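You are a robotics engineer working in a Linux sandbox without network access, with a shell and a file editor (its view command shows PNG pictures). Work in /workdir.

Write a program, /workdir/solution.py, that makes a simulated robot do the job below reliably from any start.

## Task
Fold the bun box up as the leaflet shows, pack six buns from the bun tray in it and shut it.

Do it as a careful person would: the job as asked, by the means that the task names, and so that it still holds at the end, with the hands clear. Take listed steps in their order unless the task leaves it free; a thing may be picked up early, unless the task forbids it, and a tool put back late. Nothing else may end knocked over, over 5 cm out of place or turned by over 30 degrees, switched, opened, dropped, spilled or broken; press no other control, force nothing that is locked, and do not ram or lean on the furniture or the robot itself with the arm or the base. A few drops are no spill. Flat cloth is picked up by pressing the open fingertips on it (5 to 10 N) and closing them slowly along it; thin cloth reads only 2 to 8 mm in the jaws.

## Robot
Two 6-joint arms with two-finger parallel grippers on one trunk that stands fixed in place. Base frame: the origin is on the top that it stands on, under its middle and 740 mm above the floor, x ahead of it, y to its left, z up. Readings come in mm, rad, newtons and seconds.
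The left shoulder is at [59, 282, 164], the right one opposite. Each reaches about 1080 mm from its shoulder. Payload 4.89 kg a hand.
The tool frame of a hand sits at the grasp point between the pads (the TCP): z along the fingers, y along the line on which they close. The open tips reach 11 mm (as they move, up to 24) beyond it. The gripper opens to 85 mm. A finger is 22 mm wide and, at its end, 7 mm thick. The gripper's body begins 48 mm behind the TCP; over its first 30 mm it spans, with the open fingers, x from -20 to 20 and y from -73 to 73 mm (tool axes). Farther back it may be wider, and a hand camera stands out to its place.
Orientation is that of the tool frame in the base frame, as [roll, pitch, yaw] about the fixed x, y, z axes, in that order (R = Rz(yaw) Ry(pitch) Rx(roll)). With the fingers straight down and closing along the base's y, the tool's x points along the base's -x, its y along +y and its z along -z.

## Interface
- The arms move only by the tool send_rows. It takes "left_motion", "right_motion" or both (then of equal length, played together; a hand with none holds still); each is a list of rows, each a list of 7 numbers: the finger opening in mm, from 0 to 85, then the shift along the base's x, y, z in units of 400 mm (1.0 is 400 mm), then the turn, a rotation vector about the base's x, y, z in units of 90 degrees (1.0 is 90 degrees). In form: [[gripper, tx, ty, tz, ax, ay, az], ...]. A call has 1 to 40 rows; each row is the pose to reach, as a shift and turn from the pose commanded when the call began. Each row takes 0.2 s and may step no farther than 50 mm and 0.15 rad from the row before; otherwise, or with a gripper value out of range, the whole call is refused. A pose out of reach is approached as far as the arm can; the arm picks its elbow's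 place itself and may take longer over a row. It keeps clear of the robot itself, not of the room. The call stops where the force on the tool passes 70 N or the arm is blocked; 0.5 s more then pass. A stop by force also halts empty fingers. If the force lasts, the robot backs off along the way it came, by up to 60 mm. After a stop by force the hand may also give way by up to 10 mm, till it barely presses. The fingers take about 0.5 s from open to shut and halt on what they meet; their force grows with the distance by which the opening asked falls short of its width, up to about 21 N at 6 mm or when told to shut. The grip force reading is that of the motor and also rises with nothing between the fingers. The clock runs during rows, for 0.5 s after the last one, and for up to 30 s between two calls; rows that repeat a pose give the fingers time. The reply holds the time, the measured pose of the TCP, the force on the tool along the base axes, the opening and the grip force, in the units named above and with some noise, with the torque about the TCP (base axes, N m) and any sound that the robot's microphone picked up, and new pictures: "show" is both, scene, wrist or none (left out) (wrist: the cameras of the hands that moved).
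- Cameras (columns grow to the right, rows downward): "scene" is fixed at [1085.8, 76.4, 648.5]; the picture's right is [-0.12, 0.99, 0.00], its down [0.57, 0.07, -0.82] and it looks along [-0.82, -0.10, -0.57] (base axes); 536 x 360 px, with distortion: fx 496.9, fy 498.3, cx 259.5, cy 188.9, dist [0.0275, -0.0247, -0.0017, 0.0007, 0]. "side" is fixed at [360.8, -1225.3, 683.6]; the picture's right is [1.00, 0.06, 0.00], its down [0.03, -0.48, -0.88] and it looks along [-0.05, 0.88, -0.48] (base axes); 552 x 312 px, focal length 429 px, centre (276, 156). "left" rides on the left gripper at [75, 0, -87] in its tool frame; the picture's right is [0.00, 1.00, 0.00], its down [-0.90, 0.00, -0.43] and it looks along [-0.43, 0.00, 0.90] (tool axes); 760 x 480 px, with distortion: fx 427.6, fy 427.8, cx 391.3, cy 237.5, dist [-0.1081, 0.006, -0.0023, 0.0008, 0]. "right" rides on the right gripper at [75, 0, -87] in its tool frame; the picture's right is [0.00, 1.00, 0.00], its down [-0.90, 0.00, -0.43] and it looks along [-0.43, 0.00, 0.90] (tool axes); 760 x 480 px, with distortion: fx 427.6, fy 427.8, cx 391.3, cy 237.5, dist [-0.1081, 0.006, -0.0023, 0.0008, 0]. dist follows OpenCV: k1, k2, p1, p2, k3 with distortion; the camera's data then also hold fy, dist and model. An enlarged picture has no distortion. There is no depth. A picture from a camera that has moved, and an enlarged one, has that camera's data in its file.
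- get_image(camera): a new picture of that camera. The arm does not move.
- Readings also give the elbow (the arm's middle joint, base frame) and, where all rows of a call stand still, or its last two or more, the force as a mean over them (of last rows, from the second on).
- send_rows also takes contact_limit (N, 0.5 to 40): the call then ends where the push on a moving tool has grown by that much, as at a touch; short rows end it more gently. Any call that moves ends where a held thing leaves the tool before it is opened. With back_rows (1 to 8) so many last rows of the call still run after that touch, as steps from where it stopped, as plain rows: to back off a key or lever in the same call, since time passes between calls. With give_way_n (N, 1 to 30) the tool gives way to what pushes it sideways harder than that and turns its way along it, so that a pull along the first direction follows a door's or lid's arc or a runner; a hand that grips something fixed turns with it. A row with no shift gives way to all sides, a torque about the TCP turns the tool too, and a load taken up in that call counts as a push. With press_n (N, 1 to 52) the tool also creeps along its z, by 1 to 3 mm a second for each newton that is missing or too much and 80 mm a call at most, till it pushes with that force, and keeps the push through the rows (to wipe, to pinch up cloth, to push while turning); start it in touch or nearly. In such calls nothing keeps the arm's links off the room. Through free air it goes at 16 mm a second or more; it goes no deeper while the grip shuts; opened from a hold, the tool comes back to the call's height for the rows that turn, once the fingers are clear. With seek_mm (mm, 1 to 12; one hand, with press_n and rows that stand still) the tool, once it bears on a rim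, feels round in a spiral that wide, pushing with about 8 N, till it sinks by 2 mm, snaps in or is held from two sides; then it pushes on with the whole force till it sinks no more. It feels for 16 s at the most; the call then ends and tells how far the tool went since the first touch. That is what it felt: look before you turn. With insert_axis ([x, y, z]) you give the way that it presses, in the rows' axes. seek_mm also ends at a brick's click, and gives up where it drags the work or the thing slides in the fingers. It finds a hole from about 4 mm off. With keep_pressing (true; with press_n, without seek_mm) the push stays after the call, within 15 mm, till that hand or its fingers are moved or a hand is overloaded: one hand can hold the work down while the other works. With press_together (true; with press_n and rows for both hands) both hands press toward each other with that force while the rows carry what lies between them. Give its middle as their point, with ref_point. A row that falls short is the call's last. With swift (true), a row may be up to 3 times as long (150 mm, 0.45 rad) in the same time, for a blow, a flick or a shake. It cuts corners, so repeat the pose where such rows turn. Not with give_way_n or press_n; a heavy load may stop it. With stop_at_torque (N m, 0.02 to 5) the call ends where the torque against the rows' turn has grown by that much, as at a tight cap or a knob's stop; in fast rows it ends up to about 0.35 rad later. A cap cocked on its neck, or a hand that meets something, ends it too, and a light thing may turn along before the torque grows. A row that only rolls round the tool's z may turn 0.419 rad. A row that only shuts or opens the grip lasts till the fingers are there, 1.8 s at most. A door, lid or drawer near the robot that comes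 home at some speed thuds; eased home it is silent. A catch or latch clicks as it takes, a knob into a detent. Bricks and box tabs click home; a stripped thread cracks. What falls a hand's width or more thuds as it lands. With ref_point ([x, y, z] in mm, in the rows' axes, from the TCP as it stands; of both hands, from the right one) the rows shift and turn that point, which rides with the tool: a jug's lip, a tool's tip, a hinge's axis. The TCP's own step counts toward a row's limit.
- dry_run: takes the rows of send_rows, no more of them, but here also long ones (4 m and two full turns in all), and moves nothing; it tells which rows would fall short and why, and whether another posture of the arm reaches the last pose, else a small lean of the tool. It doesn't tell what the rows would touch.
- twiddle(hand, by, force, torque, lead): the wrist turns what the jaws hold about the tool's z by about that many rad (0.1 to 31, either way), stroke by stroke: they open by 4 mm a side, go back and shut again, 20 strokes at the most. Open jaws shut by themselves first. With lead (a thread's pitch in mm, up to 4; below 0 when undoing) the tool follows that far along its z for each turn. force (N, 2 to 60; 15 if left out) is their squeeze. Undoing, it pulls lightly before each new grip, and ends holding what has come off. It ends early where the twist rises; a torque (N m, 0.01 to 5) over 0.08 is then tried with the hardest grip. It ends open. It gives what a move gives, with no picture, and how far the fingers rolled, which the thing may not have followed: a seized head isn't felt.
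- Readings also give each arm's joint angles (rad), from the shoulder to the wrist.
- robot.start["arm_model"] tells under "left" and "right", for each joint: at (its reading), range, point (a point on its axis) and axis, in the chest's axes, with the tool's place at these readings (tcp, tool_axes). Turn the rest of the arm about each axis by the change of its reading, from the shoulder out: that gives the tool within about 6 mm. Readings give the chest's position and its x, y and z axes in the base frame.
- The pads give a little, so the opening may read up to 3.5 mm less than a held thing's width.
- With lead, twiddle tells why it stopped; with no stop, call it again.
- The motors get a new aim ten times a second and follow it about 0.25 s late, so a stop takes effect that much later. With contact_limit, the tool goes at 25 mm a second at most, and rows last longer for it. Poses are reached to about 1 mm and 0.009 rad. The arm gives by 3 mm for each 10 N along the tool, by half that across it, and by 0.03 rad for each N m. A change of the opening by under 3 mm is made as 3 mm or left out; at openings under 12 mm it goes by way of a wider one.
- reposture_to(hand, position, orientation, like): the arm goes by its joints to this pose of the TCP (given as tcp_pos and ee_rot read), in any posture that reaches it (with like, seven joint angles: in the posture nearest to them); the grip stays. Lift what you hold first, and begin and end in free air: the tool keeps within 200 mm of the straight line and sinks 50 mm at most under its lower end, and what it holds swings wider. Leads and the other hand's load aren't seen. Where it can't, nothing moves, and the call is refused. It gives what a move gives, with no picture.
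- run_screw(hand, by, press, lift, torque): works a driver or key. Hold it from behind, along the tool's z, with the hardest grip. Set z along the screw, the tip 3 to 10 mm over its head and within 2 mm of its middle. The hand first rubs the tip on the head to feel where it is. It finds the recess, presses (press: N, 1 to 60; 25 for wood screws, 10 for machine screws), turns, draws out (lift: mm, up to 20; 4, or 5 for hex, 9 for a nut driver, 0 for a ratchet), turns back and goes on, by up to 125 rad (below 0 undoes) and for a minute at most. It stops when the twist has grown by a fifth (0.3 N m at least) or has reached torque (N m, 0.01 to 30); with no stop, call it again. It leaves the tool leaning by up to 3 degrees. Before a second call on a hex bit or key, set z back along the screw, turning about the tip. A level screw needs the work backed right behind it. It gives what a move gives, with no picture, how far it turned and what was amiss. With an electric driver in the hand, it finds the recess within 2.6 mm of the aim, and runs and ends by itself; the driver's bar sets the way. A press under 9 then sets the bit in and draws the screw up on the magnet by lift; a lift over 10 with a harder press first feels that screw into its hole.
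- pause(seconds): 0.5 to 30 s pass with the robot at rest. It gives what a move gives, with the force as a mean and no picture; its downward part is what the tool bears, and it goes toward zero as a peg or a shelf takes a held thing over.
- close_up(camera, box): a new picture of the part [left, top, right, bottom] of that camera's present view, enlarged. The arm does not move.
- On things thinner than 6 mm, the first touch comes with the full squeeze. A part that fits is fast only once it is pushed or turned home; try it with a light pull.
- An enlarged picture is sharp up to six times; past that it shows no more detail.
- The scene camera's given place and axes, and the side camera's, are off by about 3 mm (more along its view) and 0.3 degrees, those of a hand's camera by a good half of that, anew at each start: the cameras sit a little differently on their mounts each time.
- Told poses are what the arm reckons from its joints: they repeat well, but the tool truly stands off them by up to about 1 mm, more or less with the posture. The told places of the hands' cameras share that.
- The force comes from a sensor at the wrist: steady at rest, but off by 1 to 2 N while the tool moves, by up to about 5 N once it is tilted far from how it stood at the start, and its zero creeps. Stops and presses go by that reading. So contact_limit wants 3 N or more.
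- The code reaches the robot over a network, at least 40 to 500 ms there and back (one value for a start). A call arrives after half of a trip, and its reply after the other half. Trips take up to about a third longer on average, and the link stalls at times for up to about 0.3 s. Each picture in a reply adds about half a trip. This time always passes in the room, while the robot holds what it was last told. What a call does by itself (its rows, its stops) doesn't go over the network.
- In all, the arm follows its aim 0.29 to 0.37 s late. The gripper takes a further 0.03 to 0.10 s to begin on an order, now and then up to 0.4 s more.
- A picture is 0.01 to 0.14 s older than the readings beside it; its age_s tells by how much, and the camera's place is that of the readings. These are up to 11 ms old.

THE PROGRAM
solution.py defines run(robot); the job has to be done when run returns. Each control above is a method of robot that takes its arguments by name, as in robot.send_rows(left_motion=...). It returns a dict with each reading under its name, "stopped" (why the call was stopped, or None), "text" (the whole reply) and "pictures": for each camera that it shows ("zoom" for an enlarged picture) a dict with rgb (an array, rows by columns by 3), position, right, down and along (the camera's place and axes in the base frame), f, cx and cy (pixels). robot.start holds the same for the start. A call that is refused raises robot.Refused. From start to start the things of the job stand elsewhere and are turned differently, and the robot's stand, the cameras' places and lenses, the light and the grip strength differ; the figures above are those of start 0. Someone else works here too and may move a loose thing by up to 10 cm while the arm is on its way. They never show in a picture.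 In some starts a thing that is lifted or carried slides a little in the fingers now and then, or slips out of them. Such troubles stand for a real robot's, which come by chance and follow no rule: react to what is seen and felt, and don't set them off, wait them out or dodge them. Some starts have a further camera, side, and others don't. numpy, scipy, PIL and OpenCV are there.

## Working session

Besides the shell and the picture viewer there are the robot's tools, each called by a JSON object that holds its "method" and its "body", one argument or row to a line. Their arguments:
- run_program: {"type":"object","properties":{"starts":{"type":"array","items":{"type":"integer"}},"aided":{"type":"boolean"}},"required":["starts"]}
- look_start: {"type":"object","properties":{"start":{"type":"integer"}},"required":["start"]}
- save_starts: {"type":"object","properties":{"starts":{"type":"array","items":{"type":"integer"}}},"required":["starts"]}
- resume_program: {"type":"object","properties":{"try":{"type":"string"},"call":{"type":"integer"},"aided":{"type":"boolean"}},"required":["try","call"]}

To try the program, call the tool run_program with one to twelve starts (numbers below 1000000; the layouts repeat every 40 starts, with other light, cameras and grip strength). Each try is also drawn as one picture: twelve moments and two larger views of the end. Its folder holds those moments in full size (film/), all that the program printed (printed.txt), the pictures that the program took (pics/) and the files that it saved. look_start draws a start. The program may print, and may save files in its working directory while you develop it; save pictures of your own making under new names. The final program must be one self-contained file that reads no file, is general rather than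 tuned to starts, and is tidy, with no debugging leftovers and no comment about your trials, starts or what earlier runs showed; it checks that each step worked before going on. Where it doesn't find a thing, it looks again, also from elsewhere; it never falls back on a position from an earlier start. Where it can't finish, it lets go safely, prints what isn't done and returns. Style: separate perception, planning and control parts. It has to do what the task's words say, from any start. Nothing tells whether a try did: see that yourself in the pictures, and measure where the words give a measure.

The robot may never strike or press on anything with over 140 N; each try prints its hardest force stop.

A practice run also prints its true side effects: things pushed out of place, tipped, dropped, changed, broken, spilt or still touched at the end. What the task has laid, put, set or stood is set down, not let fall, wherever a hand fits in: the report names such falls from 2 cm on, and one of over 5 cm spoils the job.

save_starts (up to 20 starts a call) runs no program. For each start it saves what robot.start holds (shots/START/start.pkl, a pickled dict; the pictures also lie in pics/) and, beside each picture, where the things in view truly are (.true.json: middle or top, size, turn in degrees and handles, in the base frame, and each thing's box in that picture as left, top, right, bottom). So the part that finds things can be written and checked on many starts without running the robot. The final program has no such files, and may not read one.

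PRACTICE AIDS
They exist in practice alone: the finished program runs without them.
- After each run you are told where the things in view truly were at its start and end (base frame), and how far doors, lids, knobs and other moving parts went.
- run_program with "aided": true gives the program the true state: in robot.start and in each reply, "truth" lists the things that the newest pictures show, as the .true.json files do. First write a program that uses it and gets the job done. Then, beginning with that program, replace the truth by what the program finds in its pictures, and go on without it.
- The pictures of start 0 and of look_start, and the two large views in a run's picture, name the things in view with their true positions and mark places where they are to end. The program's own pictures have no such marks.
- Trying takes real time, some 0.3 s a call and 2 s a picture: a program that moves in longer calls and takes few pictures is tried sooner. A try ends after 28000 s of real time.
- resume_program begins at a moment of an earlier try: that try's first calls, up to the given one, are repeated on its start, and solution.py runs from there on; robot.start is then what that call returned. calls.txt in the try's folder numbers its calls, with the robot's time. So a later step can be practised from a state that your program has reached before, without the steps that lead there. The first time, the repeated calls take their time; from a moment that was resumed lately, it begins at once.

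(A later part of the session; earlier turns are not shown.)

```bash
cd /workdir && cat src/42_ways.py src/46_route.py
```

```text
# ---------------------------------------------------------------- planning: the ways of the hands
# Each class below is one way for a hand to do one step, in the box frame. Its `poses` mark out
# the room that the hand needs; the first of them hovers over the start.

HOVER = 175
STANDING = {'wall': 91, 'ear': 86, 'wing': 92, 'flap': 54}


def hover(pose, height=HOVER):
    return pose._replace(p=vec(*pose.p[:2], max(height, pose.p[2])))


def leaning(toward, degrees):
    """The way that the fingers point when the hand leans toward a side."""
    return DOWN * cos(degrees) - toward * sin(degrees)


class Way:
    poses = None
    cost = 0
    holding = 28  # newtons with which the other hand has to press the box down
    alone = 0  # how many of the poses come before the other hand joins in
    bears = np.zeros((1, 3))  # points that need the table under them
    line = None  # a point on the line along which the hand pushes, and the line's normal
    touch = None  # where the fingertip comes down, and the card's edge beside it

    def beside(self, hold):
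        """How far the push passes by the place at which the other hand holds."""
        return abs((hold.point - self.line[0]) @ self.line[1]) if self.line else 0


class Swing(Way):
    """A shut fingertip bears on the free edge of a flat panel and swings it round its crease."""

    def __init__(self, name, radius, peak, offset, closing, lean):
        self.out, self.radius, self.peak = PANELS[name].out, radius, peak
        along = np.cross(UP, self.out)
        self.crease = self.out * PANELS[name].hinge + offset + 1.3 * UP
        self.R = tool_axes(leaning(along, lean), turn(UP, closing) @ along)
        deep, wide = (11, 7) if closing % 180 == 0 else (7, 11)
        self.corner = (self.R[:, 2] * tip_reach(0) - self.out * deep
                       + np.sign(lean) * wide * leaning(along, lean - 90))
        edge = self.crease + self.out * radius
        self.start = self.bearing(edge + 8 * self.out + 4 * UP)
        self.poses = stack([hover(self.start), self.start, self.at(60, radius),
                            self.at(peak, radius), hover(self.at(100, radius + 12))])
        self.cost = 3 * abs(lean) + 25 * (closing % 180 > 0)
        self.bears, self.line = self.crease[None], (self.crease, along)
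        self.touch = (edge + (8 + deep) * self.out, edge)

    def bearing(self, point):
        """The pose with the fingertip's leading lower corner at a point."""
        return Pose(point - self.corner, self.R, 0)

    def at(self, angle, radius):
        return self.bearing(self.crease + radius * (self.out * cos(angle) + UP * sin(angle))
                            + 1.3 * (self.out * sin(angle) - UP * cos(angle)))


class FrontSwing(Swing):
    """The front wall is swung up and its top rolled over; the jaws then pinch the inner wall in."""

    TUCK = ((-5, 38, -82), (-5, 38, -82), (5, 38, -82), (12, 39, -81), (20, 40, -79), (30, 42, -77),
            (38, 43, -76.5), (45, 44, -76.5), (52, 48, -76.5), (61, 54, -76.5), (61, 54, -76.5))
    holding = 40

    def __init__(self, offset, closing):
        super().__init__('front', 105.5, 90, offset, closing, 0)
        self.cost, self.x = 0, offset[0]
        self.poses = stack([hover(self.start), self.start, self.at(50, 105), self.at(90, 105),
                            self.rolled_over(80), self.jaws(-82, -29, 57), self.jaws(-77, -39, 5),
                            hover(self.jaws(-83, -58, 5))])

    def jaws(self, outer, inner, height, gap=None):
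        """The pose with the pads at these two places along y."""
        wide = inner - outer
        return Pose(vec(self.x, (outer + inner) / 2, height + tip_reach(wide)), self.R,
                    wide if gap is None else gap)

    def raised(self, angle):
        return shifted(self.at(angle, 105.5 - angle / 45), 2.5 * Y)

    def rolled_over(self, angle, gap=0):
        radius = 52 - angle / 22.5
        inner = -78.5 + radius * sin(angle) - 1.5 * cos(angle)
        return self.jaws(inner - gap, inner, 52.5 + radius * cos(angle) + 1.5 * sin(angle))

    def tucked(self, angle, radius, outer):
        """One finger outside the front wall, the other on the inner wall, which hangs at this angle."""
        return self.jaws(outer, -67 + radius * cos(angle) + 1.5 * sin(angle),
                         52.5 - radius * sin(angle) + 1.5 * cos(angle))


class BackSwing(Swing):
    """A fingertip that leans back bears on the flap, and swings the lid and the back wall up as one."""

    def __init__(self, offset, closing):
        super().__init__('back', 197, 109, offset, closing, 0)
        self.R, self.corner = turn(X, -22) @ self.R, turn(X, -22) @ self.corner
        self.start = self.at(3, 228)
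        self.poses = stack([hover(self.start), self.start, self.at(3, 197), self.at(45, 195),
                            self.at(80, 194), self.at(109, 193), hover(self.at(52, 222), 260)])
        self.bears = np.array([self.crease, self.crease - 100 * Y])
        self.line = self.touch = None


class EarPush(Way):
    """The side of a shut fingertip turns an ear in, low down and past its place."""

    BEHIND, PEAK, CLEAR = -62, 144, 68

    def __init__(self, sx, sy, flip):
        self.crease, self.out, self.inward = vec(99 * sx, 71 * sy, 9), sy * Y, -sx * X
        self.flip = flip
        self.poses = stack([hover(self.at(self.BEHIND))]
                           + [self.at(angle) for angle in (self.BEHIND, -20, 0, 20, 40, 60, 90, 144)]
                           + [hover(self.at(self.CLEAR))])

    def behind(self, angle):
        return self.out * sin(angle) - self.inward * cos(angle)

    def at(self, angle):
        normal = self.behind(angle)
        z = unit(DOWN - 0.1 * normal)
        R = tool_axes(z, np.cross(z, self.flip * self.behind(np.clip(angle, -20, 90))))
        beside = CARD / 2 + 11 * abs(normal @ R[:, 0]) + 7 * abs(normal @ R[:, 1])
        return tip_at(self.crease + 38 * self.behind(angle + 90) + beside * normal, R)


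class LidPush(Way):
    """The open jaws straddle the lid: the rear finger lays it over, the front one tucks the flap.

    The paths give the inner corners of the front and the rear fingertip as (y, z, y, z).
    """

    DRAW_IN = ((-88, 83, -3, 83), (-78, 79.5, 2, 82), (-68, 77, 6, 81.5), (-58, 73, 8, 80.5))
    DIP = ((-58, 73, 8, 80.5), (-58.5, 67, 7, 74), (-59.5, 61.5, 6, 67), (-59.5, 61.5, 6, 67))
    RELEASE = ((-64, 62, 6, 67), (-69, 63, 6, 67), (-74, 64, 6, 67), (-78.5, 64, 6, 67))
    PRESS = ((-80, 60, 5, 60), (-81, 57, 4, 53), (-81, 57, 4, 53))
    alone = 3

    def __init__(self, flip, folds):
        self.flip, self.wall, self.lid = flip, folds['back'], folds['back'] + folds['lid']
        self.start = shifted(self.laying(self.lid), 28 * Y)
        pushed = [shifted(self.straddling(*place), -Backstop.AHEAD * Y)
                  for place in (self.DRAW_IN[-1], self.DIP[-1], self.PRESS[-1])]
        self.poses = stack([hover(self.start, 265), self.start, self.laying(125), self.laying(160),
                            *pushed, hover(pushed[-1])])
        self.bears = np.array([(x, y, 0) for x in (-90, 90) for y in (-90, 65)])

    def laying(self, lid):
        """The back wall comes up first, while the lid goes over to this angle from the table."""
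        wall = np.interp(lid, (self.lid, min(self.lid + 60, 160)), (self.wall, 90))
        radius = np.interp(lid, (51, 93, 112, 140), (122, 125, 125, 120))
        y = 74 + 50.5 * cos(wall) + radius * cos(lid) + 1.5 * sin(lid)
        z = 1.5 + 50.5 * sin(wall) + radius * sin(lid) - 1.5 * cos(lid)
        return self.straddling(y - 85, z, y, z)

    def straddling(self, *corners):
        front, rear = vec(0, *corners[:2]), vec(0, *corners[2:])
        R = tool_axes(np.cross(rear - front, X), self.flip * (rear - front))
        return tip_at((front + rear) / 2, R, min(85, norm(rear - front)))


class Pack(Way):
    """The jaws set the buns down, with the fingers in the gaps between them."""

    PLACES = np.array([(x, y, 0) for y in (32, -23) for x in (-58, 58, 0)], float)

    def __init__(self, closing):
        self.R = tool_axes(DOWN, heading(closing))
        self.poses = stack([hover(around_bun(vec(0, -23, 0), self.R), 130)]
                           + [around_bun(place, self.R) for place in self.PLACES])
        self.bears = np.array([(x, y, 0) for x in (-70, 70) for y in (-45, 55)])


def around_bun(bun, R, floor=CARD + 1):
    """The fingertips reach a little below the widest part of a bun that lies on a floor this high."""
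    return tip_at(vec(*bun[:2], floor + 9.5), R, 52)


class Hold(Way):
    """The shut fingertips press a flat panel down on the table."""

    def __init__(self, point, toward, lean, closing):
        self.point = vec(*point, CARD)
        self.down = tip_at(self.point, tool_axes(leaning(heading(toward), lean),
                                                 heading(toward + closing)))
        self.above = shifted(self.down, (5 + 11 * sin(lean)) * UP)
        self.poses = stack([hover(self.down, 125), self.down])
        self.cost, self.bears = abs(lean - 15), self.point[None]


class Pinch(Way):
    """The jaws pinch a standing wall."""

    def __init__(self, point, across, lean, height):
        R = tool_axes(leaning(np.cross(UP, across), lean), across)
        self.down = tip_at(vec(*point, height), R)._replace(gap=36)
        self.poses = stack([hover(self.down, 125), self.down])
        self.lean, self.cost = lean, 2 * abs(lean)


class Drag(Way):
    """The open fingertips press on the flat blank and take it along."""

    def __init__(self, y, closing):
        self.down = tip_at(vec(0, y, CARD), tool_axes(DOWN, heading(closing)), 60)
        self.poses = stack([hover(self.down, 125), self.down])
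        self.lean, self.cost = 0, abs(y - 30) / 2


class LeafletGrip(Way):
    """The jaws pinch the leaflet's top edge; the poses are in the leaflet's frame.

    To keep off the wall the hand slants along the edge, and stands more upright than the board.
    """

    def __init__(self, slant, across, upright, flip):
        along, up = on_leaflet([(sin(slant), -cos(slant)), (0, 1)]) @ turn(X, upright).T
        tip = on_leaflet([(across, LEAFLET_LENGTH - 8 - 18 * cos(slant))])[0]
        self.down = tip_at(tip, tool_axes(along, flip * np.cross(X, up)))._replace(gap=66)
        self.poses = stack([shifted(self.down, 85 * UP), self.down])
        self.slant, self.cost = slant, upright ** 2 / 16 + slant ** 2 / 80 + abs(across) / 20


class Backstop(Way):
    """The corner of a shut fingertip stands behind the back wall."""

    AHEAD = 16  # the box may slide under the push on its lid; it is pushed on to this far ahead

    def __init__(self, flip, back, lean):
        self.R = turn(X, -back) @ tool_axes(leaning(X, lean), flip * Y)
        self.wall = vec(0, 74 + 7 * cos(back), 41)
        self.poses = stack([hover(self.at(45), 150), self.at(45), self.at(-self.AHEAD)])
        self.cost = abs(lean) + back - 30

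    def at(self, behind):
        return tip_at(self.wall + behind * Y, self.R)


class Step:
    """The ways to work and to hold for one step, and which of them go together."""

    def __init__(self, name, works, holds, before, after, between=()):
        self.name, self.works, self.after = name, works, {**before, **after}
        self.points = box_points(before, self.after, *({**before, **shape} for shape in between))
        walls = join(box_capsules(before), box_capsules(self.after))
        self.holds = [hold for hold in holds if not isinstance(hold, Hold)
                      or clearance(hand_capsules(hold.poses), walls).min() > 6]
        if self.holds:
            self.holding = stack([hold.poses for hold in self.holds])
            self.pairs = [self.partners(work) for work in works]

    def partners(self, work):
        holding = hand_capsules(self.holding)
        apart = [clearance(holding, hand_capsules(Pose(*pose))).min(1) for pose in zip(*work.poses)]
        fits = np.min(apart[work.alone:], 0) > ARMS_APART
        return np.flatnonzero(fits & [work.beside(hold) <= 31 for hold in self.holds])

    def only(self, work, hold):
        step = copy.copy(self)
        step.works = [work]
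        if hold:
            step.holds, step.holding, step.pairs = [hold], stack([hold.poses]), [[0]]
        return step


def holds_at(xs, ys):
    return [Hold(point, toward, lean, closing) for point in itertools.product(xs, ys)
            for toward in range(0, 360, 45) for lean in (12, 24, 36)
            for closing in range(0, 360, 90)]


def swings(name, radius, peak, offsets):
    return [Swing(name, radius, peak, offset, closing, lean) for offset in offsets
            for closing in (0, 180) for lean in (0, -18, 18)]


def pinches(walls, height):
    return [Pinch(point, flip * across, lean, height) for point, across in walls
            for flip in (1, -1) for lean in (0, -25, 25)]


def grips_of(folds):
    """The ways to take the box along."""
    walls = [((99 * sx, 0), X) for side, sx in SIDES.items() if f'{side} wall' in folds]
    walls += [((0, -70.5), Y)] * ('inner' in folds)
    return pinches(walls, 36) or [Drag(y, closing) for y in (-20, 30, 80)
                                  for closing in range(0, 360, 90)]


def make_step(name, folds):
    """The step that folds this panel when the box has these folds."""
    words = name.split()
    sx, kind = SIDES.get(words[0]), words[-1]
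    if kind == 'wall':
        ears = {f'{words[0]} {end} ear': -33 for end in ENDS}
        return Step(name, swings(name, 50.5, 160, [y * Y for y in (0, -35, 35)]),
                    holds_at((-55 * sx, -30 * sx), (-30, 0, 30)), folds,
                    {name: STANDING[kind], **ears}, [{name: 10}, {name: 50}])
    if kind == 'ear':
        return Step(name, [EarPush(sx, ENDS[words[1]], flip) for flip in (1, -1)],
                    holds_at((-50 * sx, 0, 50 * sx), (-40, 30, 100)), folds, {name: STANDING[kind]})
    if kind == 'front':
        return Step(name, [FrontSwing(x * X, closing) for x in (0, -15, 15) for closing in (90, 270)],
                    holds_at((-30, 0, 30), (25, 35)), folds,
                    {'front': 90, 'rim': 85, 'inner': 95}, [{name: 5}, {name: 50}])
    if kind == 'wing':
        return Step(name, swings(name, 44, 155, [y * Y for y in (205, 220)]),
                    holds_at((-50 * sx, -25 * sx), (180, 200, 220)), folds,
                    {name: STANDING[kind]}, [{name: 10}])
    if kind == 'flap':
        return Step(name, swings(name, 42, 106, [x * X for x in (0, -35, 35)]),
                    holds_at((-30, 0, 30), (160, 175)), folds, {name: STANDING[kind]}, [{name: 10}])
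    if kind == 'back':
        return Step(name, [BackSwing(x * X, closing) for x in (0, -30, 30) for closing in (0, 180)],
                    pinches([((x, -70.5), Y) for x in (0, -45, 45)], 28), folds,
                    {'back': 44, 'lid': 9}, [{name: 5}, {name: 25}])
    if kind == 'bun':
        return Step(name, [Pack(closing) for closing in range(45, 360, 90)], [], folds, {})
    return Step(name, [LidPush(flip, folds) for flip in (1, -1)],
                [Backstop(flip, back, lean) for flip in (1, -1) for back in (30, 42)
                 for lean in (0, -25, 25)], folds, {'back': 89, 'lid': 90, 'flap': 88})
# ---------------------------------------------------------------- planning: routes through the air

ROUTE_STEP = vec(40, 40, 40, 0.1, 0.1, 6)  # of the TCP in three directions, the tilts and the roll
ROOMY, TIGHT = 15, 10  # margins of a route; a tight one is a last resort, and is taken slowly


def along_route(corners, slowness=1):
    """Stances close enough together to be rows. The arm gets time to reach each corner."""
    stances = [corners[0]]
    for one, two in zip(corners, corners[1:]):
        change = (two - one) / ROUTE_STEP
        change[0] *= np.radians(max(one[1], two[1]))
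        turned = norm(change[3:5]) + abs(change[5]) + abs(two[0] - one[0]) / ROUTE_STEP[5]
        count = slowness * int(np.ceil(max(norm(change[:3]), 0.8 * turned) - 0.01))
        stances += list(np.linspace(one, two, count + 1)[1:]) + [two] * (count > 0)
    return np.array(stances)


def detours(one, two, random):
    """Corners of routes from one stance to another, the plainest first."""
    yield [one, two]
    routes = []
    for height, out in itertools.product((0, *PASSING_HEIGHTS), (0, *PASSING_OUT)):
        lifted = [np.r_[end[:2], max(end[2], height), end[3:]] for end in (one, two)]
        passing = [vec(end[0], out, *end[2:3], 0, 0, end[5]) if out else end for end in lifted]
        routes.append([one, lifted[0], *passing, lifted[1], two])
        for roll in (one[5], two[5], 0):
            routes.append([one, lifted[0], *(np.r_[end[:5], roll] for end in passing), lifted[1], two])
    yield from sorted(routes, key=lambda corners: len(along_route(corners)))
    for _ in range(150):
        vias = [vec(end[0], 450, 270, 0, 0, 0) + vec(25, 170, 110, 0.4, 0.4, 140)
                * random.uniform(-1, 1, 6) for end in (one, two)]
        yield [one, *vias, two]


def plan_route(room, things, hand, start, goal, obstacle, random):
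    """The poses that take a hand past the other arm, which stands still, and their margin.

    A margin of 0 says that there is no way. Near its ends a route may be as tight as they are.
    """
    def margins(poses):
        arm = Arm(hand, poses)
        return np.array([room.arm_margin(arm, things), 0.7 * room.caution.between(arm.body, obstacle)])

    ends, best = margins(stack([start._replace(gap=goal.gap), goal])), (None, 0)
    for corners in detours(stance_of(hand, start), stance_of(hand, goal), random):
        if ends[:, 1].min() < -12 or best[1] >= ROOMY:
            break
        for slowness in (1, 3):
            poses = posed(hand, along_route(corners, slowness), goal.gap)
            margin, gained = margins(poses), 3 / slowness * np.arange(len(poses.gap))
            least = np.minimum(ends[:, :1] + gained, ends[:, 1:] + np.maximum(gained[::-1] - 3, 0)) - 3
            spare = np.where(margin < np.minimum(least, ROOMY), margin, ROOMY).min()
            if not best[1] < spare < TIGHT:
                break
        if spare > best[1]:
            best = [Pose(*pose) for pose in zip(*poses)][1:] + [goal], spare
    return best


def parking(room, things, hand, pose, busy):
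    """Poses in which an arm is well out of the way of `busy`, the nearest first."""
    now = stance_of(hand, pose)
    stances = np.array([(bearing, out, height, 0, 0, np.clip(now[5], -120, 120))
                        for bearing in range(-135, 136, 15) for out in (380, 500)
                        for height in (220, 330)], float)
    poses = posed(hand, stances, pose.gap)
    arm = Arm(hand, poses)
    apart = room.caution.between(arm.body, busy)
    costs = ([len(along_route([now, stance])) for stance in stances] - np.minimum(apart, 150) / 20
             + tight(apart - 12))
    free = (room.arm_margin(arm, things) > 15) & (apart > 0)
    return [rows_of(poses, i) for i in np.argsort(costs) if free[i]]


def swept(hand, poses):
    """The capsules of an arm at all of these poses."""
    body = Arm(hand, poses).body
    count = body.a[..., 0, 0].size
    return Capsules(body.a.reshape(-1, 3), body.b.reshape(-1, 3), np.tile(body.r, count))


def plan_travel(room, things, now, goals, coming, random):
    """Legs (hand, poses), one after the other, that take each hand to the first of its goal poses.

    A hand without goals makes way for all of the other's, and for the things that are `coming`.
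    """
    def legs(stops, to_beat):
        at, found, least = dict(now), [], ROOMY
        for hand, goal in stops:
            if goal is not at[hand] and least > to_beat:
                obstacle = Arm(other(hand), at[other(hand)]).body
                route, margin = plan_route(room, things, hand, at[hand], goal, obstacle, random)
                found, least = found + [(hand, route)], min(least, margin)
            at[hand] = goal
        return found, least

    ends = {hand: [rows_of(poses, 0)] for hand, poses in goals.items()}
    for idle in set(HANDS) - set(goals):
        busy, body = swept(other(idle), goals[other(idle)]), Arm(idle, now[idle]).body
        clear = room.caution.between(body, busy) > 22 and all(
            clearance(some(body, slice(WRIST, None)), thing) > 15 for thing in coming)
        places = parking(room, join(things, *coming), idle, now[idle], busy)
        ends[idle] = [now[idle]] * int(clear) + places[:12:3]
    pairs = [dict(zip(HANDS, pair)) for pair in itertools.product(*(ends[hand] for hand in HANDS))]
    plans = [[(first, pair[first]), (other(first), pair[other(first)])]
             for pair in pairs for first in HANDS]
    for stops in plans[:2 * len(pairs)]:
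        (first, goal), (second, _) = stops
        busy = swept(first, stack([now[first], goal]))
        plans += [[(second, aside)] + stops
                  for aside in parking(room, things, second, now[second], busy)[:15:5]]
    best = (None, 0)
    for stops in plans:
        if best[1] < TIGHT:
            best = max(best, legs(stops, best[1]), key=lambda option: option[1])
    if not best[1]:
        raise NoRoom('no way for the arms')
    return best[0]


def plan_waiting(room, things, hand, goal, busy, obstacle, random):
    """Where a hand can wait clear of `busy`, and its route from there to a goal."""
    best = (None, None, 0)
    for pose in parking(room, things, hand, goal, busy)[:10]:
        if best[2] < TIGHT:
            best = max(best, (pose, *plan_route(room, things, hand, pose, goal, obstacle, random)),
                       key=lambda option: option[2])
    if not best[2]:
        raise Trouble('no way for the second hand')
    return best[:2]
```

```bash
cd /workdir && cat src/30_view.py src/32_room.py
```

```text
# ---------------------------------------------------------------- perception

CARD_TINT = vec(0.17, 0.26)  # log(red / green) and log(green / blue) of the card; a bun has twice that


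class View:
    """A picture without distortion. `brown` is 0 on grey things, 1 on card and about 2 on a bun."""

    def __init__(self, picture, blockers, error):
        self.origin = vec(*picture['position'])
        self.axes = np.column_stack([picture[key] for key in ('right', 'down', 'along')])
        self.focal = vec(picture['f'], picture.get('fy', picture['f']))
        self.centre = vec(picture['cx'], picture['cy'])
        self.blockers, self.error = blockers, error
        rgb = np.float32(picture['rgb'])
        if picture.get('dist') is not None:
            K = np.diag([*self.focal, 1])
            K[:2, 2] = self.centre
            rgb = cv2.undistort(rgb, K, vec(*picture['dist']))
        self.size = vec(*rgb.shape[1::-1])
        logs = np.log(cv2.GaussianBlur(rgb, (0, 0), 0.7) + 6)
        self.light = logs.mean(2)
        tint = logs[..., :2] - logs[..., 1:]
        lit = tint[self.light >= min(np.log(70), np.percentile(self.light, 95))]
        low, high = np.percentile(lit.sum(1), (10, 35))
        tint -= np.median(lit[(lit.sum(1) >= low) & (lit.sum(1) <= high)], 0)
        self.brown = np.float32(np.minimum(tint.sum(2) / CARD_TINT.sum(),
                                           tint[..., 0] / CARD_TINT[0] + 0.4))

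    def project(self, points, mount=None):
        """Pixels of points; mount shifts and turns the camera in its own axes."""
        p = (points - self.origin) @ self.axes
        if mount is not None:
            p = p - mount[:3] - np.cross(np.radians(mount[3:]), p - mount[:3])
        return p[..., :2] / np.maximum(p[..., 2:], 10) * self.focal + self.centre

    def frames(self, pixels):
        return ((pixels > 3) & (pixels < self.size - 4)).all(-1)

    def sees(self, points):
        """Which points are in the picture and not hidden by the robot."""
        seen = self.frames(self.project(points)) & ((points - self.origin) @ self.axes[:, 2] > 30)
        ends = points[seen][:, None]
        rays = Capsules(ends * 0 + self.origin, ends, vec(0))
        seen[seen] = clearance(rays, self.blockers) > 4
        return seen

    def uncovered(self):
        """An image that is 1 where the robot is not in the picture."""
        pixels = np.stack(np.meshgrid(*(np.arange(4, size, 8) for size in self.size)), -1)
        ends = self.origin + 2000 * np.dstack([(pixels - self.centre) / self.focal,
                                               np.ones(pixels.shape[:2])]) @ self.axes.T
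        rays = Capsules(0 * ends[..., None, :] + self.origin, ends[..., None, :], vec(0))
        return cv2.resize(np.uint8(clearance(rays, self.blockers) > 4), self.brown.shape[::-1])

    def from_above(self, image, height, step):
        """An image as it lies on a level plane, and where it shows that plane."""
        seen = np.uint8(self.sees(table_grid(height, 10)))
        pixels = self.project(table_grid(height, step))
        seen = cv2.resize(cv2.erode(seen, None), pixels.shape[1::-1]) > 0
        return sample(image, pixels), seen & self.frames(pixels)


TABLE_LOW, TABLE_HIGH = vec(-500, -800), vec(900, 800)


def table_grid(height, step):
    """Points over the robot's surroundings, indexed by x and y."""
    x, y = np.meshgrid(*(np.arange(low + step / 2, high, step)
                         for low, high in zip(TABLE_LOW, TABLE_HIGH)), indexing='ij')
    return np.stack([x, y, 0 * x + height], -1)


def sample(image, pixels):
    pixels = np.float32(np.clip(pixels, -9, 9999))
    return cv2.remap(image, pixels[..., 0], pixels[..., 1], cv2.INTER_LINEAR,
                     borderMode=cv2.BORDER_REPLICATE)


def box_solids(spot, folds):
    """The corners of each panel."""
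    return [to_world(spot, np.vstack([on_panel(frame, PANELS[name].outline, level)
                                      for level in (0, CARD)]))
            for name, frame in panel_frames(folds).items()]


def filled(shape, clouds):
    mask = np.zeros(shape, np.uint8)
    for cloud in clouds:
        hull = cv2.convexHull(np.int32(np.clip(cloud, -5000, 5000) * 8))
        cv2.fillConvexPoly(mask, hull, 1, shift=3)
    return mask


def search_box(views, folds, near=(200, 0)):
    """The spot at which the box's shape covers the card in the views best."""
    step, half = 5, 90
    maps = []
    for view in views:
        brown, seen = view.from_above(view.brown, CARD, step)
        maps.append(np.float32(np.clip(1 - 2.5 * abs(brown - 1), -1, 1) * seen))
    best = (-np.inf, None)
    for yaw in range(0, 360, 5):
        solids, score = box_solids((*near, yaw), folds), 0
        for view, card in zip(views, maps):
            eye = view.origin
            shadows = [eye + (s - eye) * (eye[2] - CARD) / np.maximum(eye[2] - s[:, 2:], 40)
                       for s in solids]
            inside = filled((2 * half + 1,) * 2, [(s[:, 1::-1] - near[::-1]) / step + half
                                                  for s in shadows])
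            pattern = 2 * np.float32(inside) - cv2.dilate(inside, np.ones((11, 11)))
            score = score + cv2.filter2D(card, -1, pattern, borderType=cv2.BORDER_CONSTANT)
        at = np.unravel_index(score.argmax(), score.shape)
        best = max(best, (score[at], (*(TABLE_LOW + (vec(*at) + 0.5) * step), yaw)))
    return vec(*best[1])


OUTLINES = {name: along_outline(panel.outline, 6) for name, panel in PANELS.items()}


def outline_points(spot, folds):
    """Points along the panels' edges: on the underside, on the top, and a little farther along."""
    parts = []
    for name, frame in panel_frames(folds).items():
        points, ways = OUTLINES[name]
        parts.append([on_panel(frame, points, 0), on_panel(frame, points, CARD),
                      on_panel(frame, points + ways, 0)])
    return to_world(spot, np.concatenate(parts, 1))


def silhouette(view, spot, folds, mount):
    """The edge points that stand against the background: level, index, pixel and outward normal."""
    points = outline_points(spot, folds)
    under, top, farther = pixels = view.project(points, mount)
    mask = filled(view.brown.shape, [view.project(s, mount) for s in box_solids(spot, folds)])
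    index = np.tile(np.flatnonzero(view.sees(points[1])), 2)
    normal = unit(farther - under)[index, ::-1] * vec(1, -1)
    normal[len(index) // 2:] *= -1
    level = np.int_(dot((top - under)[index], normal) > 0)
    at = pixels[level, index]
    if not len(at):
        return level, index, at, normal
    beside = at[:, None] + normal[:, None] * vec(2.5, 5, 8)[:, None]
    keep = (sample(mask, beside) == 0).all(1) & view.frames(beside).all(1)
    return level[keep], index[keep], at[keep], normal[keep]


def edge_offsets(view, at, normal, reach):
    """How far out along each normal the card ends, and whether it does so within reach."""
    steps = np.arange(-reach - 3, reach + 4.)
    line = at[:, None] + normal[:, None] * steps[:, None]
    brown = np.clip(sample(view.brown, line), 0, 1.2)
    inner, outer = (brown[:, :-6] + brown[:, 1:-5]) / 2, (brown[:, 5:-1] + brown[:, 6:]) / 2
    drop = (inner - outer) * (inner > 0.7) * (outer < 0.6) * view.frames(line[:, 3:-3])
    slope = brown[:, 2:-4] - brown[:, 4:-2]
    best = (drop * (1 + slope) * (1 - 0.3 * abs(steps[3:-3]) / reach)).argmax(1)
    rows = np.arange(len(at))
    window = brown[rows[:, None], best[:, None] + np.arange(1, 6)]
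    share = (window - outer[rows, best, None]) / np.maximum(drop[rows, best, None], 0.1)
    return steps[best + 3] + share.sum(1) - 2.5, drop[rows, best] > 0.35


Fit = namedtuple('Fit', 'spot folds share error')


def fit_box(views, spot, folds, loose, reaches=(24, 16, 8, 4, 3)):
    """Fits the box's silhouette to the views. `loose` tells how far each free fold may be off."""
    names, size = list(loose), 3 + len(loose)
    start = np.concatenate([spot, [folds.get(name, 0) for name in names], np.zeros(6 * len(views))])
    spread = np.concatenate([(40, 40, 15), list(loose.values())]
                            + [np.repeat((view.error, view.error / 10), 3) for view in views])
    state = start.copy()

    def shape(values):
        return values[:3], {**folds, **dict(zip(names, values[3:]))}

    for reach in reaches:
        nudged = [outline_points(*shape(state[:size] + 0.1 * e)) for e in np.eye(size)]
        points = outline_points(*shape(state[:size]))
        slopes, misses, wanted = [np.zeros((0, len(state)))], [np.zeros(0)], 0
        for i, view in enumerate(views):
            own = slice(size + 6 * i, size + 6 * i + 6)
            level, index, at, normal = silhouette(view, *shape(state[:size]), state[own])
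            if not len(at):
                continue
            offset, found = edge_offsets(view, at, normal, reach)
            moved = [view.project(p[level, index], state[own]) for p in nudged]
            moved += [view.project(points[level, index], state[own] + 0.1 * e) for e in np.eye(6)]
            slope = np.zeros((len(at), len(state)))
            slope[:, np.r_[:size, own]] = dot(np.array(moved) - at, normal).T / 0.1
            slopes.append(slope[found])
            misses.append(offset[found])
            wanted += len(at)
        slope, miss = np.vstack(slopes), np.concatenate(misses)
        change = np.zeros(len(state))
        for scale in (reach, reach / 2, reach / 4, reach / 4):
            weight = 1 / (1 + ((miss - slope @ change) / scale) ** 2) ** 2 / reach ** 2
            doubt = np.linalg.inv(slope.T * weight @ slope + np.diag(spread ** -2.))
            change = doubt @ (slope.T * weight @ miss + (start - state) / spread ** 2)
        state += change
    share = np.sum(abs(miss - slope @ change) < 2) / (wanted + 10)
    return Fit(*shape(state[:size]), share, np.sqrt(doubt[0, 0] + doubt[1, 1] + 4 * doubt[2, 2]))


def shows_rather(views, spot, folds, instead):
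    """From -1 to 1: how much more the views show the box with these folds than with the others."""
    votes = [np.zeros(0)]
    for view in views:
        one, two = (filled(view.brown.shape, [view.project(s) for s in box_solids(spot, shape)])
                    for shape in (folds, instead))
        for shape, mask, sign in ((folds, one > two, 1), (instead, two > one, -1)):
            points = outline_points(spot, shape)[1]
            points = np.vstack([points, (points + np.roll(points, 5, 0)) / 2])
            points = points[view.sees(points)]
            if len(points):
                pixels = view.project(points)[:, None] + 4 * heading(np.arange(0, 360, 60))[:, :2]
                telling = (sample(cv2.erode(np.uint8(mask), None), pixels) > 0) & view.frames(pixels)
                votes.append(sign * np.sign(sample(view.brown, pixels)[telling] - 0.55) / view.error)
    votes = np.concatenate(votes)
    return votes.sum() / (abs(votes).sum() + 5)


def in_ring(image, step, inner, outer):
    """The mean of a map between two distances from each of its points."""
    span = np.arange(-44, 45, step)
    radius = np.hypot(*np.meshgrid(span, span))
    ring = (radius >= inner) & (radius < outer)
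    return cv2.filter2D(np.float32(image), -1, ring / ring.sum(), borderType=cv2.BORDER_CONSTANT)


def search_tray(views):
    """The tray's spot, from the pattern of its buns, and how clearly each bun shows."""
    step, best = 4, (-np.inf,)
    maps = [view.from_above(view.brown, BUN_LEVEL, step) for view in views]
    crust = (sum(np.clip(4 * (brown - 1.3), -1, 1) * seen for brown, seen in maps)
             / (sum(seen for _, seen in maps) + 0.1))
    scores = 0.6 * in_ring(crust, step, 0, 28) - 0.4 * in_ring(crust, step, 35, 44)
    for yaw in range(0, 180, 2):
        shifts = np.int_(np.round(to_world((0, 0, yaw), TRAY_PLACES)[:, :2] / step))
        each = np.array([np.roll(scores, -shift, (0, 1)) for shift in shifts])
        total = np.maximum(each, 0).sum(0)
        i, j = np.unravel_index(total.argmax(), total.shape)
        best = max(best, (total[i, j], i, j, yaw, list(each[:, i, j])))
    return vec(*(TABLE_LOW + (vec(*best[1:3]) + 0.5) * step), best[3]), vec(*best[4])


def find_buns(view):
    """The buns that a close view shows, the clearest first: brown discs with specks of sugar."""
    step, buns = 2, []
    brown, seen = view.from_above(view.brown, BUN_LEVEL, step)
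    plain = cv2.morphologyEx(brown, cv2.MORPH_CLOSE, np.ones((5, 5)))
    crust = np.float32(np.clip(4 * (plain - 1.55), -1, 1) * seen)
    specks = np.clip(plain - brown - 0.2, 0, 0.5) * seen * (plain > 1.3)
    sugar = np.clip((in_ring(specks, step, 0, 20) - in_ring(specks, step, 22, 30)) / 0.08, -1, 1)
    while True:
        disc = 0.8 * in_ring(crust, step, 18, 31) - 0.2 * in_ring(crust, step, 35, 42)
        scores = disc + 0.25 * cv2.GaussianBlur(sugar, (0, 0), 2)
        if scores.max() < 0.7:
            return buns
        i, j = np.unravel_index(scores.argmax(), scores.shape)
        buns.append(vec(*(TABLE_LOW + (vec(i, j) + 0.5) * step), 0))
        cv2.circle(crust, (int(j), int(i)), BUN_RADIUS // step, -1, -1)


def follow_tray(tray, before, now):
    """Where the tray stands now: it has been moved if its buns have moved as one."""
    if min(len(before), len(now)) < 2:
        return tray
    shifts = vec(5, 5, 3) * list(itertools.product(range(-22, 23), range(-22, 23), range(-8, 9)))
    spots = tray + shifts
    places = to_local(tray, before) @ yaw_matrix(spots[:, 2]).swapaxes(1, 2) + (spots * (1, 1, 0))[:, None]
    misses = np.minimum(norm(places[:, :, None] - np.array(now)).min(1), 15).sum(1)
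    return spots[np.argmin(misses + 14 * shifts.any(1) + norm(shifts) / 20)]


def shows_bun(view, place):
    """From -1 to 1: how much a close view shows a bun at a place."""
    points = place + BUN_LEVEL * UP + np.vstack([r * heading(np.arange(0, 360, 15)) for r in (15, 22)])
    return np.mean(np.sign(sample(view.brown, view.project(points)[None]) - 1.55) * view.sees(points))


# The leaflet's pictures as ellipses: the middle (across and up the board), half axes and slant.
LEAFLET_PICTURES = [(u, 223, 45, 21, 25) for u in (-151, -50, 51, 152)] + [
    (-150, 143, 41, 23, 20), (-53, 143, 45, 24, -25), (52, 143, 42, 25, 35), (152, 141, 32, 33, 0),
    (-148, 55, 44, 25, -10), (-28, 54, 54, 32, -10), (126, 51, 50, 38, 0)]


def on_leaflet(points):
    u, v = np.transpose(points)
    return np.stack([u, v * sin(LEAFLET_LEAN), v * cos(LEAFLET_LEAN)], -1)


def spots_near(spot, across, along, turned):
    """A grid of spots round this one, over these ranges in its own frame."""
    grid = np.array(list(itertools.product(range(-across, across + 1, 20),
                                           range(-along, along + 1, 20), [0])))
    return np.vstack([to_world(spot, grid) + (spot[2] + yaw) * UP
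                      for yaw in range(-turned, turned + 1, 5)])


def leaflet_marks(step):
    """Points on the leaflet, and their colour: from -1 on the paper to 1 on a picture."""
    grid = np.array(list(itertools.product(np.arange(-200, 201, step), np.arange(12, 280, step), [0])))
    radius = np.min([norm(to_local((u, v, slant), grid)[:, :2] / half)
                     for u, v, *half, slant in LEAFLET_PICTURES], 0)
    return on_leaflet(grid[:, :2]), np.clip(4 * (1 - radius), -1, 1)


def search_leaflet(views, spots):
    """The spot of the leaflet's foot, near one of these spots, and how well it matches (up to 1)."""
    images = [np.dstack([cv2.GaussianBlur(np.clip(view.brown, 0, 1.2), (0, 0), 1.5), view.uncovered()])
              for view in views]

    def scores(spots, marks, colour):
        feet = spots * vec(1, 1, 0)
        points = marks @ yaw_matrix(spots[:, 2]).swapaxes(1, 2) + feet[:, None]
        total, weight = 0, 0.6
        for view, image in zip(views, images):
            pixels = view.project(points)
            brown, free = np.moveaxis(sample(image, pixels), -1, 0)
            facing = dot(unit(view.origin - feet), heading(spots[:, 2] - 90) + UP / 2) > 0.3
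            seen = view.frames(pixels) * (free > 0.9) * facing[:, None]
            one, two = (seen * (values - (values * seen).sum(1, keepdims=True)
                                / (seen.sum(1, keepdims=True) + 1e-6)) for values in (brown, colour))
            total = total + seen.mean(1) * dot(one, two) / (norm(one) * norm(two) + 0.5)
            weight = weight + seen.mean(1)
        return total / weight

    for size, step in ((1, 28.5), (0.5, 20), (0.3, 12.5), (0.15, 12.5), (0, 10)):
        pattern = leaflet_marks(step)
        found = in_parts(lambda part: scores(part, *pattern), spots)
        best = spots[np.argsort(-found)[:int(1 + 30 * size)]]
        spots = (best[:, None] + size * vec(10, 10, 2.5) * list(
            itertools.product((-1, 0, 1), repeat=3))).reshape(-1, 3)
    return best[0], found.max()


def search_table_edge(views, leaflet, on_table):
    """The table's front edge: the sharp step in colour that the views agree on at the table's height.

    Gives a spot on the edge with y toward the wall, and by how much that line beats all others.
    """
    step, maps, lines = 2, [], []
    for view in views:
        colour = np.dstack([view.light / 0.05, view.brown / 0.15]).astype(np.float32)
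        without_joints = cv2.medianBlur(cv2.morphologyEx(colour, cv2.MORPH_CLOSE, np.ones((5, 5))), 3)
        colour, seen = view.from_above(without_joints, 0, step)
        bare = cv2.erode(np.uint8(seen & (colour[..., 1] < 4)), np.ones((7, 7)), borderValue=0)
        maps.append(np.dstack([colour, bare]).astype(np.float32))
    for yaw in leaflet[2] + np.arange(-32, 32, 0.5):
        inward = heading(yaw + 90)
        foot = leaflet[:2] @ inward[:2]
        offsets = np.arange(foot - 740, min(foot - 460, np.min(on_table @ inward)), step)
        if len(offsets) < 5:
            continue
        points = np.arange(-800, 800, 8)[:, None] * heading(yaw) + offsets[:, None, None] * inward
        cells = ((points[..., :2] - TABLE_LOW) / step - 0.5)[..., ::-1]
        total = 0
        for view, image in zip(views, maps):
            strip = sample(image, cells)
            slope = cv2.blur((strip[2:] - strip[:-2])[..., :2], (9, 1))
            sharp = np.minimum(norm(slope) - norm(cv2.blur(slope, (1, 15))), 1)
            votes = ((sharp - 0.3) * strip[1:-1, :, 2]).sum(1)
            total = total + cv2.dilate(votes, np.ones(1 + 2 * int(view.error))).ravel()
        lines += zip(total, offsets[1:], itertools.repeat(yaw))
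    best, offset, yaw = max(lines, default=(0, 0, 0))
    rival = max((score for score, at, _ in lines if abs(at - offset) > 25), default=0)
    return offset * heading(yaw + 90) + yaw * UP, best - max(rival, 0)
```

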